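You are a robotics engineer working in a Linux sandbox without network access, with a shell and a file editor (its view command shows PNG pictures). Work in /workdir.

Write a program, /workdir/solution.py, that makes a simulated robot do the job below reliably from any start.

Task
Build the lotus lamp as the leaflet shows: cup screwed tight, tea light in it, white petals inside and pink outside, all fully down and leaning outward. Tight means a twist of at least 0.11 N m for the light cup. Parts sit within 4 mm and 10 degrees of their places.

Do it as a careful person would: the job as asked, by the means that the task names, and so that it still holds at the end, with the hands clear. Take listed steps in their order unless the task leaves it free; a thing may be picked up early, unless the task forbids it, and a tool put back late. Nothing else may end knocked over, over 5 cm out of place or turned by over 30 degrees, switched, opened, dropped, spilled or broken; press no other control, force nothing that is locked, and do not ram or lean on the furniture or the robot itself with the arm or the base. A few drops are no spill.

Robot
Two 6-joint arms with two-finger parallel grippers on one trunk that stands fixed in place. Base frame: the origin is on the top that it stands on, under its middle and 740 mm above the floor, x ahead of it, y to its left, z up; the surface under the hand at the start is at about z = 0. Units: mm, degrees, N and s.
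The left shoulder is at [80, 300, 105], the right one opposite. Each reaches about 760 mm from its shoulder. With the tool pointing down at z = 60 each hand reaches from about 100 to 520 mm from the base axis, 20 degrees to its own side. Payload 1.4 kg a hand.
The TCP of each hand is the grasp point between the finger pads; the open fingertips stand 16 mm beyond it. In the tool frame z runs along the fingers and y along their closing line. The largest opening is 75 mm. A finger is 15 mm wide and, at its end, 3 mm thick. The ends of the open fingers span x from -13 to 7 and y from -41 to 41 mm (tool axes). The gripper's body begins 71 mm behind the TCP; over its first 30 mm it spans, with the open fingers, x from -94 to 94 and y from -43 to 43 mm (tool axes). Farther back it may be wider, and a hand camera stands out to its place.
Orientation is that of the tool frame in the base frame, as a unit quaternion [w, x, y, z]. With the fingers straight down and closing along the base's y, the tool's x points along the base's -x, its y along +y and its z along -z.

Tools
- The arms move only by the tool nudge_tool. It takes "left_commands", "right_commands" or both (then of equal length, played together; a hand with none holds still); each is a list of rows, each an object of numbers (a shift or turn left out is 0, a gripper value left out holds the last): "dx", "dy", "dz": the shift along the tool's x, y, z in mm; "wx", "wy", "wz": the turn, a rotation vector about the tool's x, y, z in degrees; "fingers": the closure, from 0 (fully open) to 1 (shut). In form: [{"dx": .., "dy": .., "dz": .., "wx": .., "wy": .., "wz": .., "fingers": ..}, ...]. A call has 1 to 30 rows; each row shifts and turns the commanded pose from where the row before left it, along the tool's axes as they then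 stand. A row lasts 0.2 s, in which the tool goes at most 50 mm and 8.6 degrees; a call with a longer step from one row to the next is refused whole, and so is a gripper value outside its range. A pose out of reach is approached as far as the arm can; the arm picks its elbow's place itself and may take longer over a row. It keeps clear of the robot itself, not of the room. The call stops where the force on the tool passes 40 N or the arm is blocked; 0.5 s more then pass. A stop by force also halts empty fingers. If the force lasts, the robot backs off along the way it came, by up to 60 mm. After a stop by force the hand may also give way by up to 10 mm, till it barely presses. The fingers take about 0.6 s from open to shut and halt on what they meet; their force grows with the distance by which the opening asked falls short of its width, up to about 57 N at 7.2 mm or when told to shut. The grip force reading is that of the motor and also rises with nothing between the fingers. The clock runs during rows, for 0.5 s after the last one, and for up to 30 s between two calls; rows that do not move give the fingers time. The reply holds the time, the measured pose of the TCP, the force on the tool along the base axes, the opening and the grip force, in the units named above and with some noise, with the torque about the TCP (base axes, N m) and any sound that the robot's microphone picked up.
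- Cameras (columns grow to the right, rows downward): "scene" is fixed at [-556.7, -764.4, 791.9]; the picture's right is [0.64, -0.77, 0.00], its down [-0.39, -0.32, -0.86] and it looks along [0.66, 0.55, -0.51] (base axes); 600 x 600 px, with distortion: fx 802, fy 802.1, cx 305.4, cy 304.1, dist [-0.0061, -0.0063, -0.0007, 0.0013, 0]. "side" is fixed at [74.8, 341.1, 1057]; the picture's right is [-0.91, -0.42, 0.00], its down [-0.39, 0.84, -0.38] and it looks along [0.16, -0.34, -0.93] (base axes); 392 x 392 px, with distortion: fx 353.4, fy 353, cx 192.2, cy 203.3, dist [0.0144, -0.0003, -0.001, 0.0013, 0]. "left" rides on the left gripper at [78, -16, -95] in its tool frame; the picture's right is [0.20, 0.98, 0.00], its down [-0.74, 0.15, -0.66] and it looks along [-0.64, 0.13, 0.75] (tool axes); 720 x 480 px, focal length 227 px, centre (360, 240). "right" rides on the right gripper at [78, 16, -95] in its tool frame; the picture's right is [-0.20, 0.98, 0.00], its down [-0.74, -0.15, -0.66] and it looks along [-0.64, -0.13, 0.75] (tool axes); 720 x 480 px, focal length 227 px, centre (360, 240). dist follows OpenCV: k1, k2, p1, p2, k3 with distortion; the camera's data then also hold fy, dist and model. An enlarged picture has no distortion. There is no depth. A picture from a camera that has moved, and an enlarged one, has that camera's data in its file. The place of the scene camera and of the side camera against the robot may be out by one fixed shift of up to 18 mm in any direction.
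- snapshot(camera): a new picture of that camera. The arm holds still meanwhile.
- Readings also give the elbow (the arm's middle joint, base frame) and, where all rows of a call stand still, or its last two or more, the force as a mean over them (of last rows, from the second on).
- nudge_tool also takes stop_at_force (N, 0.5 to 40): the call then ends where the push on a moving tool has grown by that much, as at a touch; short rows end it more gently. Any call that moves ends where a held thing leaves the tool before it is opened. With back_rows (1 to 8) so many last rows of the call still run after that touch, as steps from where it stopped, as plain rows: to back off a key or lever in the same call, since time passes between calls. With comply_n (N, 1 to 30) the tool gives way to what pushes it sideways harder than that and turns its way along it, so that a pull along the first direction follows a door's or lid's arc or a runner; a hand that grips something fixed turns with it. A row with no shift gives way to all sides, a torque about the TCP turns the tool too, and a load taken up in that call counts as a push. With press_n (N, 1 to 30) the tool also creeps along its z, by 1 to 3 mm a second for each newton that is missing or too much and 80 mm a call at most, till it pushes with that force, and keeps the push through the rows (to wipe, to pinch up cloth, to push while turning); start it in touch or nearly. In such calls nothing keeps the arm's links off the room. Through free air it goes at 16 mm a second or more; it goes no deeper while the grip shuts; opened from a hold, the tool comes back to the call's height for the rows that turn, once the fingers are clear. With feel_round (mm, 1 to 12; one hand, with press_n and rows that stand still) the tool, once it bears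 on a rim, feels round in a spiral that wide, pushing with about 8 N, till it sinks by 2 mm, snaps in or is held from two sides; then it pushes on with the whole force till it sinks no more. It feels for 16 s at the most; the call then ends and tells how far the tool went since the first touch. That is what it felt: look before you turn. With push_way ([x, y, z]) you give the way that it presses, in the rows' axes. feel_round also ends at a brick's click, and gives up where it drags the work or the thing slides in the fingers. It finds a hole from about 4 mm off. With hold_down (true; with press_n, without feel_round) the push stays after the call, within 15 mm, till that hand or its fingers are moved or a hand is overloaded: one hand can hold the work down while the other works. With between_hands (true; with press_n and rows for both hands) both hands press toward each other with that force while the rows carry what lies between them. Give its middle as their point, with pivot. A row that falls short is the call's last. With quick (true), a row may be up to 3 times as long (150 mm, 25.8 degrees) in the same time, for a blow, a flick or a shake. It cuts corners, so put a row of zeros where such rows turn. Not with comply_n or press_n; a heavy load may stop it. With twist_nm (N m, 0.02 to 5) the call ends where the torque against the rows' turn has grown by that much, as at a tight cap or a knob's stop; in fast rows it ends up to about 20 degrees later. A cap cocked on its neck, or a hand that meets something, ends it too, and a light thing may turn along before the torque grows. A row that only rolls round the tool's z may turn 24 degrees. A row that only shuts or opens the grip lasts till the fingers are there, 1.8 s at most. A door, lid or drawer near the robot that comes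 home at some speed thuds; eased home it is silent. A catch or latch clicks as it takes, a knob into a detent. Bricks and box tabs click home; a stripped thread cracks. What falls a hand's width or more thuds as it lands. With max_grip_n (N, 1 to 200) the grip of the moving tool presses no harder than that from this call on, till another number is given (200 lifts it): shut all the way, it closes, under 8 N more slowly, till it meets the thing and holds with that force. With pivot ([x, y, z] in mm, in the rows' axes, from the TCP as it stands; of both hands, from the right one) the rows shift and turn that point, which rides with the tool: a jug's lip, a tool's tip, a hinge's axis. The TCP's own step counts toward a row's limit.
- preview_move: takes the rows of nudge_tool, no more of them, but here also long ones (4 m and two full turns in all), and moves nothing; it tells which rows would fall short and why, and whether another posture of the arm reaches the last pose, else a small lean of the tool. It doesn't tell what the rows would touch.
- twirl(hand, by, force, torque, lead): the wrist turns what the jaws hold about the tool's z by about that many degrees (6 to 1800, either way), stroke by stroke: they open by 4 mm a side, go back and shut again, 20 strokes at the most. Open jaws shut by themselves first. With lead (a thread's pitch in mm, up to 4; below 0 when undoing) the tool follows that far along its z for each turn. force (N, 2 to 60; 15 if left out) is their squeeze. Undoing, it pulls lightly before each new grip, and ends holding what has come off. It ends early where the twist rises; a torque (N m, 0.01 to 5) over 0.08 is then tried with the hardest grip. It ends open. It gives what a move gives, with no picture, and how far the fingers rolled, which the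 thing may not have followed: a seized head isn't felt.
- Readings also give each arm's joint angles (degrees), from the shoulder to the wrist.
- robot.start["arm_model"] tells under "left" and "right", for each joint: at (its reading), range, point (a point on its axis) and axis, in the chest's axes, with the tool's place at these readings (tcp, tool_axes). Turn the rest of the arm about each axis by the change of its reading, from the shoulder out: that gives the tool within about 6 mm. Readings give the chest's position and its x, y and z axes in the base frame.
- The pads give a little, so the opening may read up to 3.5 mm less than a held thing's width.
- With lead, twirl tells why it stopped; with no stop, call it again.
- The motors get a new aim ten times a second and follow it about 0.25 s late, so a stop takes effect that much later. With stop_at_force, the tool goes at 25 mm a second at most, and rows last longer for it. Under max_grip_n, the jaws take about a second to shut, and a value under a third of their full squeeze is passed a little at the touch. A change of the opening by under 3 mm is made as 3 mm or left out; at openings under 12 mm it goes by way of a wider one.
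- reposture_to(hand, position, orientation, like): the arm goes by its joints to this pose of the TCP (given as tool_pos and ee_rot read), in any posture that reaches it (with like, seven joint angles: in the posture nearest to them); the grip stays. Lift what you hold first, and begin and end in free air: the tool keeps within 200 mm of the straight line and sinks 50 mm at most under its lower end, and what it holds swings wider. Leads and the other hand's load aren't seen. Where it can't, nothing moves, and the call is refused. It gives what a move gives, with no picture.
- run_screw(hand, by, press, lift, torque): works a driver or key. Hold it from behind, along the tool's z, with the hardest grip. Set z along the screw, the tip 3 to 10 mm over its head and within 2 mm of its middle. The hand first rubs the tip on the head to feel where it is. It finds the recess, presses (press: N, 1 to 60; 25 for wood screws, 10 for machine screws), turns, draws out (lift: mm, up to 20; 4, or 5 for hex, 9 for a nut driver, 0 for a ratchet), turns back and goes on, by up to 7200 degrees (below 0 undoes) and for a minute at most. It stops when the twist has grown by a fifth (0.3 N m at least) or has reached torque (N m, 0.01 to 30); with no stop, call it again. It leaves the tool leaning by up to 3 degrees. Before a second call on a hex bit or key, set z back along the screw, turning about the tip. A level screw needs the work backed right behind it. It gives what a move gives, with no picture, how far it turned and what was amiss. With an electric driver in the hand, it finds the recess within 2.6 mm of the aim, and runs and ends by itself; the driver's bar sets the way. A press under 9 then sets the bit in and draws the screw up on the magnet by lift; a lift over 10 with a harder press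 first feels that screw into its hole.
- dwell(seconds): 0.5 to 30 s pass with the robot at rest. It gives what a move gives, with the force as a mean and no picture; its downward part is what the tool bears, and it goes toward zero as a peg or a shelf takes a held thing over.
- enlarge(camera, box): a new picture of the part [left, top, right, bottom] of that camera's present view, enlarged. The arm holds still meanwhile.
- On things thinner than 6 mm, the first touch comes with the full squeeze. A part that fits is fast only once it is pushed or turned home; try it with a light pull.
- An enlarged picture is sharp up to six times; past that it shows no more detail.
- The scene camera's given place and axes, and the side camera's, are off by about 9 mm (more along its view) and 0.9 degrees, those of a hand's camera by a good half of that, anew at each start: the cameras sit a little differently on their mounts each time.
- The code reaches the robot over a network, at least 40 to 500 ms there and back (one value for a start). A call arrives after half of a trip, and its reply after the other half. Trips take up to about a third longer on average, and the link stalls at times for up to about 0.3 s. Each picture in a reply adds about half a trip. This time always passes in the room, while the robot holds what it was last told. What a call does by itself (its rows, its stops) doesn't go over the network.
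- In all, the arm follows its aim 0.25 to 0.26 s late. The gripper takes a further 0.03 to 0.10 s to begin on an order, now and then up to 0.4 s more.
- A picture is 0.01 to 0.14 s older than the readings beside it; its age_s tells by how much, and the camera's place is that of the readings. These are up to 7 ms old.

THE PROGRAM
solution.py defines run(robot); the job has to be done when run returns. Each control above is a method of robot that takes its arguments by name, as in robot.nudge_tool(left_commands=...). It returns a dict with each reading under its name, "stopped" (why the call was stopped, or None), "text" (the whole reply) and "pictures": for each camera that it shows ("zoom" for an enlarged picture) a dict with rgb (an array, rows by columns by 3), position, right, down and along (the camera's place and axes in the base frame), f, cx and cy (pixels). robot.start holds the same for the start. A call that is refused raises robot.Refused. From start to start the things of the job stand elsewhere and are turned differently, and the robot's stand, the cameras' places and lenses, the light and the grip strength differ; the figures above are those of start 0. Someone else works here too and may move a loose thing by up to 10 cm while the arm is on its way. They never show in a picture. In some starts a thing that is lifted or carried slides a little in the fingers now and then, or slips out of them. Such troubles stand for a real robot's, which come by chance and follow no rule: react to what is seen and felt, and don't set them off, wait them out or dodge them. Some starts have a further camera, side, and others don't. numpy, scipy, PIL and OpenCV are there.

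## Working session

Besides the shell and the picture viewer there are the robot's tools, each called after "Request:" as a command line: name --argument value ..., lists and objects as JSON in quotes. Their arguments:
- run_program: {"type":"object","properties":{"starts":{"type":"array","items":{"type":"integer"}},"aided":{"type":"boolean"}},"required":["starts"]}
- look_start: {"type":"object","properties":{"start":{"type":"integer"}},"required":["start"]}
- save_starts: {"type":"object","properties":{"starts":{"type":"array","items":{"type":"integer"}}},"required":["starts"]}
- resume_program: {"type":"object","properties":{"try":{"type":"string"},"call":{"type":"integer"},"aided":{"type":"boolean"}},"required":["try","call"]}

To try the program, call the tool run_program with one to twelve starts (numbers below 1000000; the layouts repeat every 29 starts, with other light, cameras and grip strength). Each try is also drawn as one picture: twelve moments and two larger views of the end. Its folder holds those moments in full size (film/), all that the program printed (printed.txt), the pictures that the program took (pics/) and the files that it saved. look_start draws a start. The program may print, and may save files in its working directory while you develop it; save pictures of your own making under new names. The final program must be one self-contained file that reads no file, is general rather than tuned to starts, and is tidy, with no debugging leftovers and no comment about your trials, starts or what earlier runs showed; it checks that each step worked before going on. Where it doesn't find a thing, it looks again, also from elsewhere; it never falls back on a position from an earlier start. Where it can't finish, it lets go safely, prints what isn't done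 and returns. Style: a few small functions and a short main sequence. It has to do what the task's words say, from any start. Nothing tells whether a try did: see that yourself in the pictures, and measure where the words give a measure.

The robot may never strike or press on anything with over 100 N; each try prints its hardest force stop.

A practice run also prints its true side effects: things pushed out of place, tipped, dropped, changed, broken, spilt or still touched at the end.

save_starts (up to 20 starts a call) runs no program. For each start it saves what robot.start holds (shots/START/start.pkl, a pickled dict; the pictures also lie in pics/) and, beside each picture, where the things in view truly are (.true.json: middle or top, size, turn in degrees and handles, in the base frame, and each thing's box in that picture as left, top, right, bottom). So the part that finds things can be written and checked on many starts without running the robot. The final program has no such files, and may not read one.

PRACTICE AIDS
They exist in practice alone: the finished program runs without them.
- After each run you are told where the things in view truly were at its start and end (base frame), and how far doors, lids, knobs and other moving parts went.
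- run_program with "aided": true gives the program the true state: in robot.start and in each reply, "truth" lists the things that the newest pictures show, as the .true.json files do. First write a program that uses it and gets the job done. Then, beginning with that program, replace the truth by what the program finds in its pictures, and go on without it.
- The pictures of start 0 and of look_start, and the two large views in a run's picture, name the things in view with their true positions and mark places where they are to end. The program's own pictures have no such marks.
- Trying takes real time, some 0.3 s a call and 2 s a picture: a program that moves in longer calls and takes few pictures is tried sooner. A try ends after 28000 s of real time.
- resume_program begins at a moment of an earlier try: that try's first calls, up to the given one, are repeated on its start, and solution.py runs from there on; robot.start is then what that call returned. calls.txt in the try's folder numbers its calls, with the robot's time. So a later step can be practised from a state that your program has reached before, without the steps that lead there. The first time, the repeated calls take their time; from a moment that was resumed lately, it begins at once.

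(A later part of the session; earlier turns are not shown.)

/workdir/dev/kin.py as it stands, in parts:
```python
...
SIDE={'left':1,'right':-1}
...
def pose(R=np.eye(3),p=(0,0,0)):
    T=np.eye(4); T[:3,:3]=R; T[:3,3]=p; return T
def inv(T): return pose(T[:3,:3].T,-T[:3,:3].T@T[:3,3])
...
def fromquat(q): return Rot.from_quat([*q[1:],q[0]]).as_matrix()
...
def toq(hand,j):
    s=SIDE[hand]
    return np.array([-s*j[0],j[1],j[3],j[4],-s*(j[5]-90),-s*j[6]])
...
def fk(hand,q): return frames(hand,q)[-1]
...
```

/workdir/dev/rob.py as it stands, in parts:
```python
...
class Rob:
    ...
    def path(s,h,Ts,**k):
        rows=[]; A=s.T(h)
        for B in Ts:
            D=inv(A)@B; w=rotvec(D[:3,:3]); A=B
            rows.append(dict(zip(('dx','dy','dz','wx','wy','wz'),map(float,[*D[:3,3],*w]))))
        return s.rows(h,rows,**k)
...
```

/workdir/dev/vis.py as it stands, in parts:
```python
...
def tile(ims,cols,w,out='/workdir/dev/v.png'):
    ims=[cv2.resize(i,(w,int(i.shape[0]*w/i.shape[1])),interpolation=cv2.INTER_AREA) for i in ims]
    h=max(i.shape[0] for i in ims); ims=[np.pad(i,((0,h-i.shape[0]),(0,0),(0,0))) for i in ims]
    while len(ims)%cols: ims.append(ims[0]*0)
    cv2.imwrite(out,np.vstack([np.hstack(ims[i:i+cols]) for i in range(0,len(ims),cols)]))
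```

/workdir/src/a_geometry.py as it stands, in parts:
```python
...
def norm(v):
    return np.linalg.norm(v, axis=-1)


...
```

View /workdir/dev/v.png

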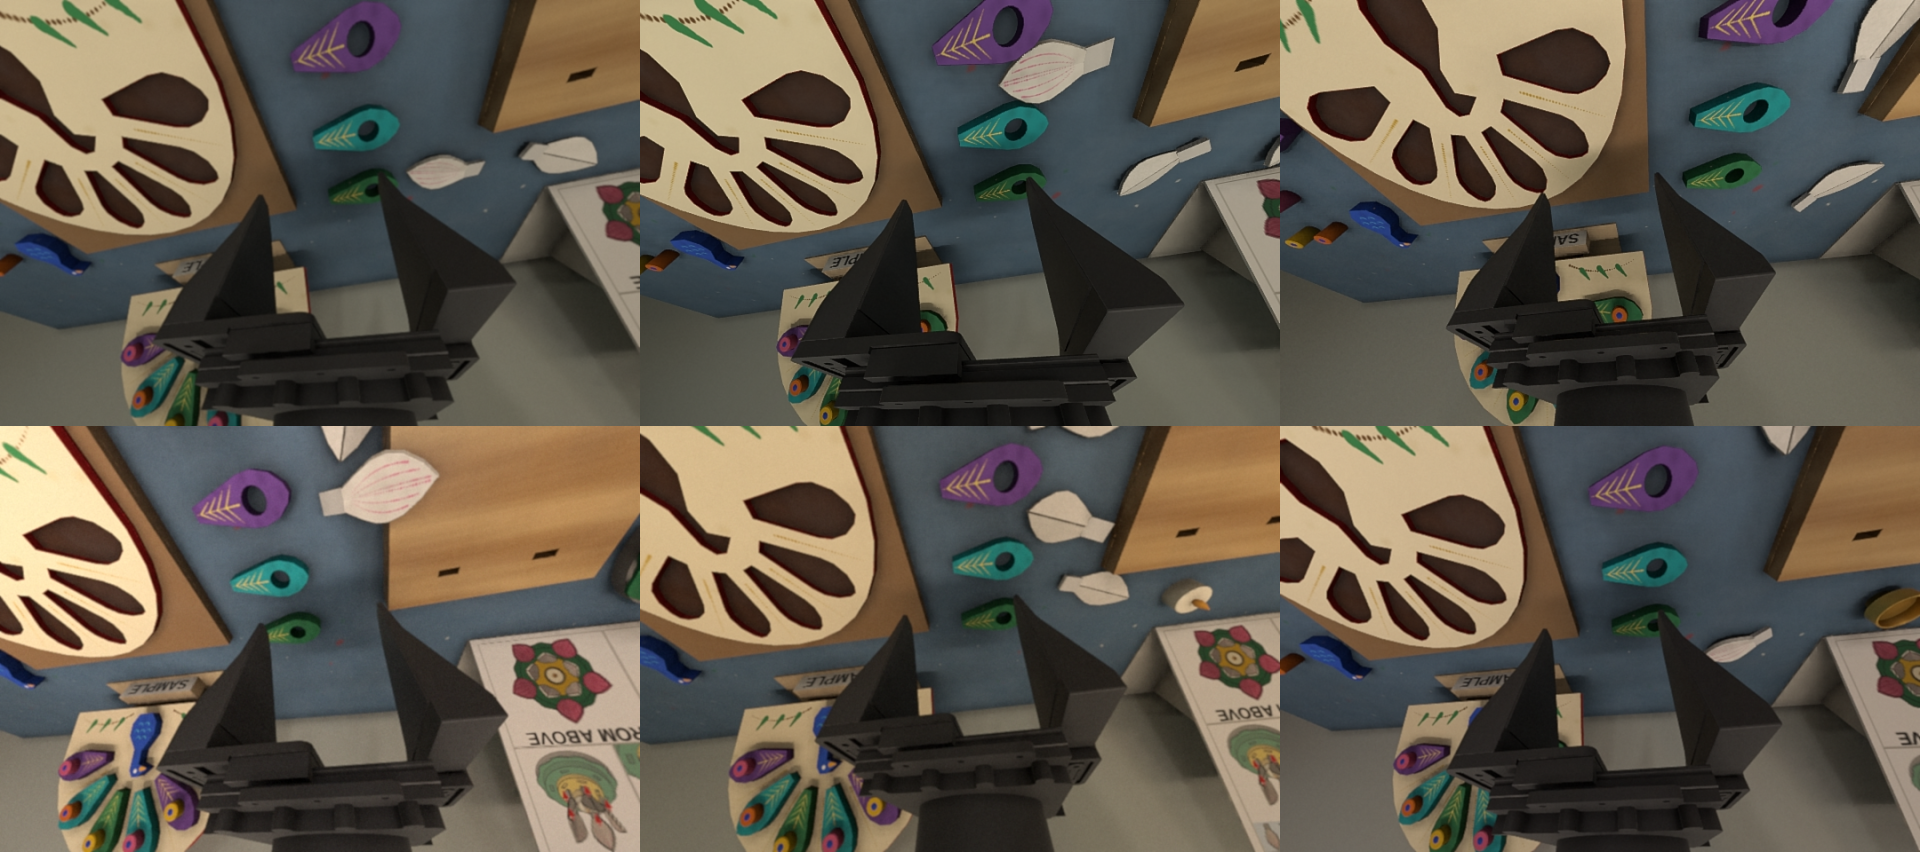

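```bash
cd /workdir; cat > dev/t1.py <<'E'
import pickle,sys
sys.path.insert(0,'dev')
from vis import *
from kin import *
np.set_printoptions(suppress=True,linewidth=200)
for s in (4,10,19):
  L=pickle.load(open(f'runs/007_start{s}/log.pkl','rb'))
  for h in SIDE:
    X=[]
    for l in L:
        if l['cam']!=h: continue
        p=l['pic']; d=l['state']
        C=pose(np.array([p['right'],p['down'],p['along']]).T,p['position']); T=pose(fromquat(d[h+'_ee_rot']),d[h+'_tool_pos']); F=fk(h,toq(h,d[h+'_joint angles']))
        X.append([*(T-F)[:3,3],*(inv(F)@C)[:3,3],*(C[:3,3]-T[:3,3]-T[:3,:3]@[78,-16.2*SIDE[h],-95])])
    X=np.array(X); print(s,h,X.mean(0).round(2),X.std(0).round(2))
ims=[pickle.load(open(f'shots/{s}/start.pkl','rb'))['pictures'][h]['rgb'][...,::-1] for s,h in ((26,'left'),(26,'right'),(24,'left'))]
tile(ims,3,640)
E
python3 dev/t1.py
```

```text
4 left [ -0.07   0.09  -0.02  77.72 -16.84 -95.07   0.14  -1.03   0.61] [0.2  0.26 0.25 0.62 0.59 0.46 0.19 0.16 0.23]
4 right [ -0.16  -0.04   0.02  78.18  16.93 -94.57  -0.33   1.9   -0.43] [0.18 0.25 0.17 1.36 0.9  0.82 0.13 0.21 0.27]
10 left [ -0.14   0.1    0.03  77.82 -16.76 -95.37   0.14  -1.15   0.64] [0.21 0.21 0.24 0.56 0.84 0.44 0.24 0.23 0.24]
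10 right [  0.    -0.03  -0.09  78.37  17.28 -94.22  -0.46   1.95  -0.48] [0.19 0.17 0.31 1.2  0.78 0.68 0.17 0.27 0.27]
19 left [ -0.09   0.03  -0.15  77.5  -16.38 -94.88   0.79  -0.68   0.55] [0.18 0.25 0.23 0.45 0.83 0.38 0.2  0.28 0.31]
19 right [ -0.14  -0.07   0.05  78.72  16.98 -94.52  -1.43   0.86  -0.46] [0.18 0.2  0.33 1.06 0.76 0.71 0.18 0.18 0.2 ]
```

View /workdir/dev/v.png

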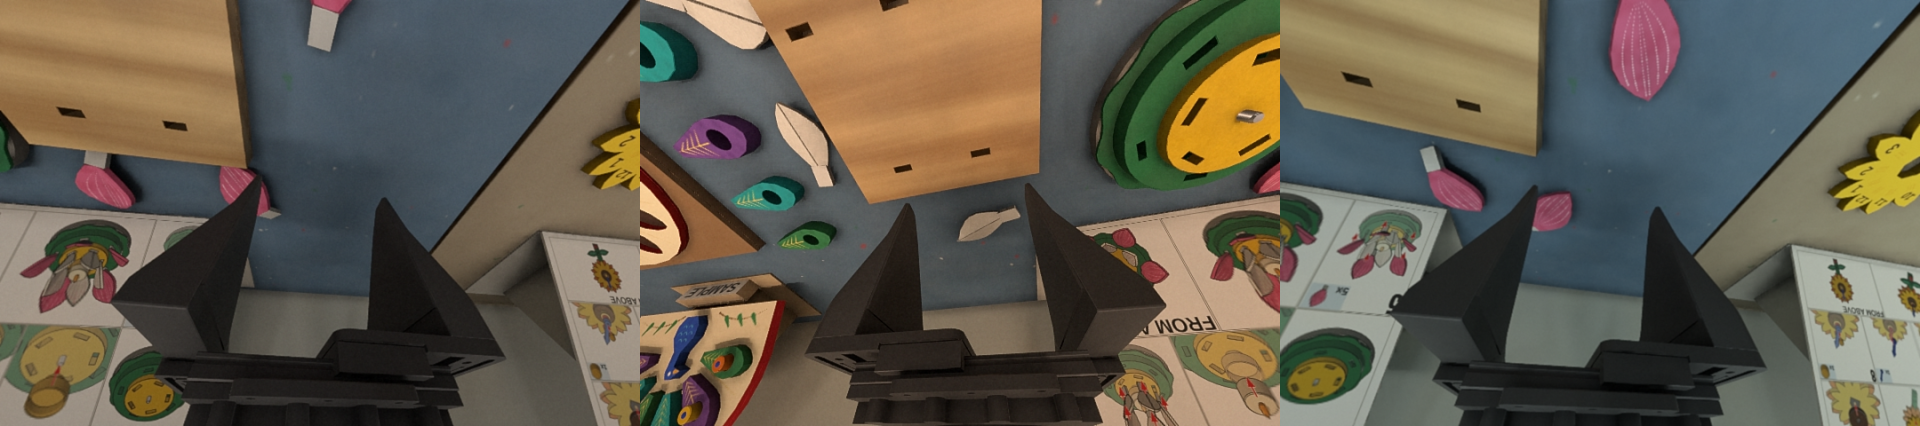

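```bash
cd /workdir; cat > dev/lab.py <<'E'
import pickle,sys,cv2,numpy as np
sys.path.insert(0,'/workdir/dev')
from vis import tile
def tones(rgb):
    r,g,b=cv2.split(np.log(cv2.GaussianBlur(rgb.astype(np.float32),(0,0),.9)+4))
    return np.dstack([r-g,b-g,g])
def table_tone(rgb):
    t=tones(rgb)[::4,::4].reshape(-1,3); t=t[t[:,2]>3.7]; blue=t[:,1]-t[:,0]
    lo,hi=np.percentile(blue,(82,92)); tone=np.median(t[(blue>lo)&(blue<hi)],0)
    for _ in range(4): tone=np.median(t[np.linalg.norm(t[:,:2]-tone[:2],axis=1)<.1],0)
    return tone
OTHER,TABLE,PINK_,WHITE_,GREY,GOLD,YELLOW,GREEN,WOOD=range(9)
def label(rgb,tone):
    red,blue,light=cv2.split((tones(rgb)-tone).astype(np.float32))
    plain=(abs(red-.22)<.15)&(abs(blue+.2)<.17)
    return np.select([(abs(red)<.16)&(abs(blue)<.13)&(blue-red>-.13)|(red<0)&(red>-.3)&(blue>0)&(blue<.25),
        (red>.42)&(blue>-.2)&(blue<.35*red),
        plain&(light>.1),plain,
        (blue<-.95)&(red>.2),
        (red<-.05)&(blue<-.3),
        (blue<-.37)&(red>.1)],[TABLE,PINK_,WHITE_,GREY,YELLOW,GREEN,WOOD],OTHER).astype(np.uint8)
PAL=np.array([(0,0,0),(160,80,30),(160,80,255),(255,255,255),(120,120,120),(0,160,255),(0,255,255),(0,160,0),(40,90,140)],np.uint8)
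if __name__=='__main__':
    ims=[]
    for s,h in ((26,'left'),(26,'right'),(24,'left'),(21,'right'),(13,'right'),(28,'right')):
        rgb=pickle.load(open(f'shots/{s}/start.pkl','rb'))['pictures'][h]['rgb']; t=table_tone(rgb); print(t)
        ims+=[rgb[...,::-1],PAL[label(rgb,t)]]
    tile(ims,4,480)
E
python3 dev/lab.py
```

```text
[-0.15152168  0.10648441  4.464103  ]
[-0.04524231  0.00628471  4.4775147 ]
[-0.2701621   0.13834596  4.543475  ]
[-0.13229871  0.09306574  4.3099585 ]
[-0.11335349  0.07537246  4.548459  ]
[-0.13000727  0.08033395  4.8876    ]
```

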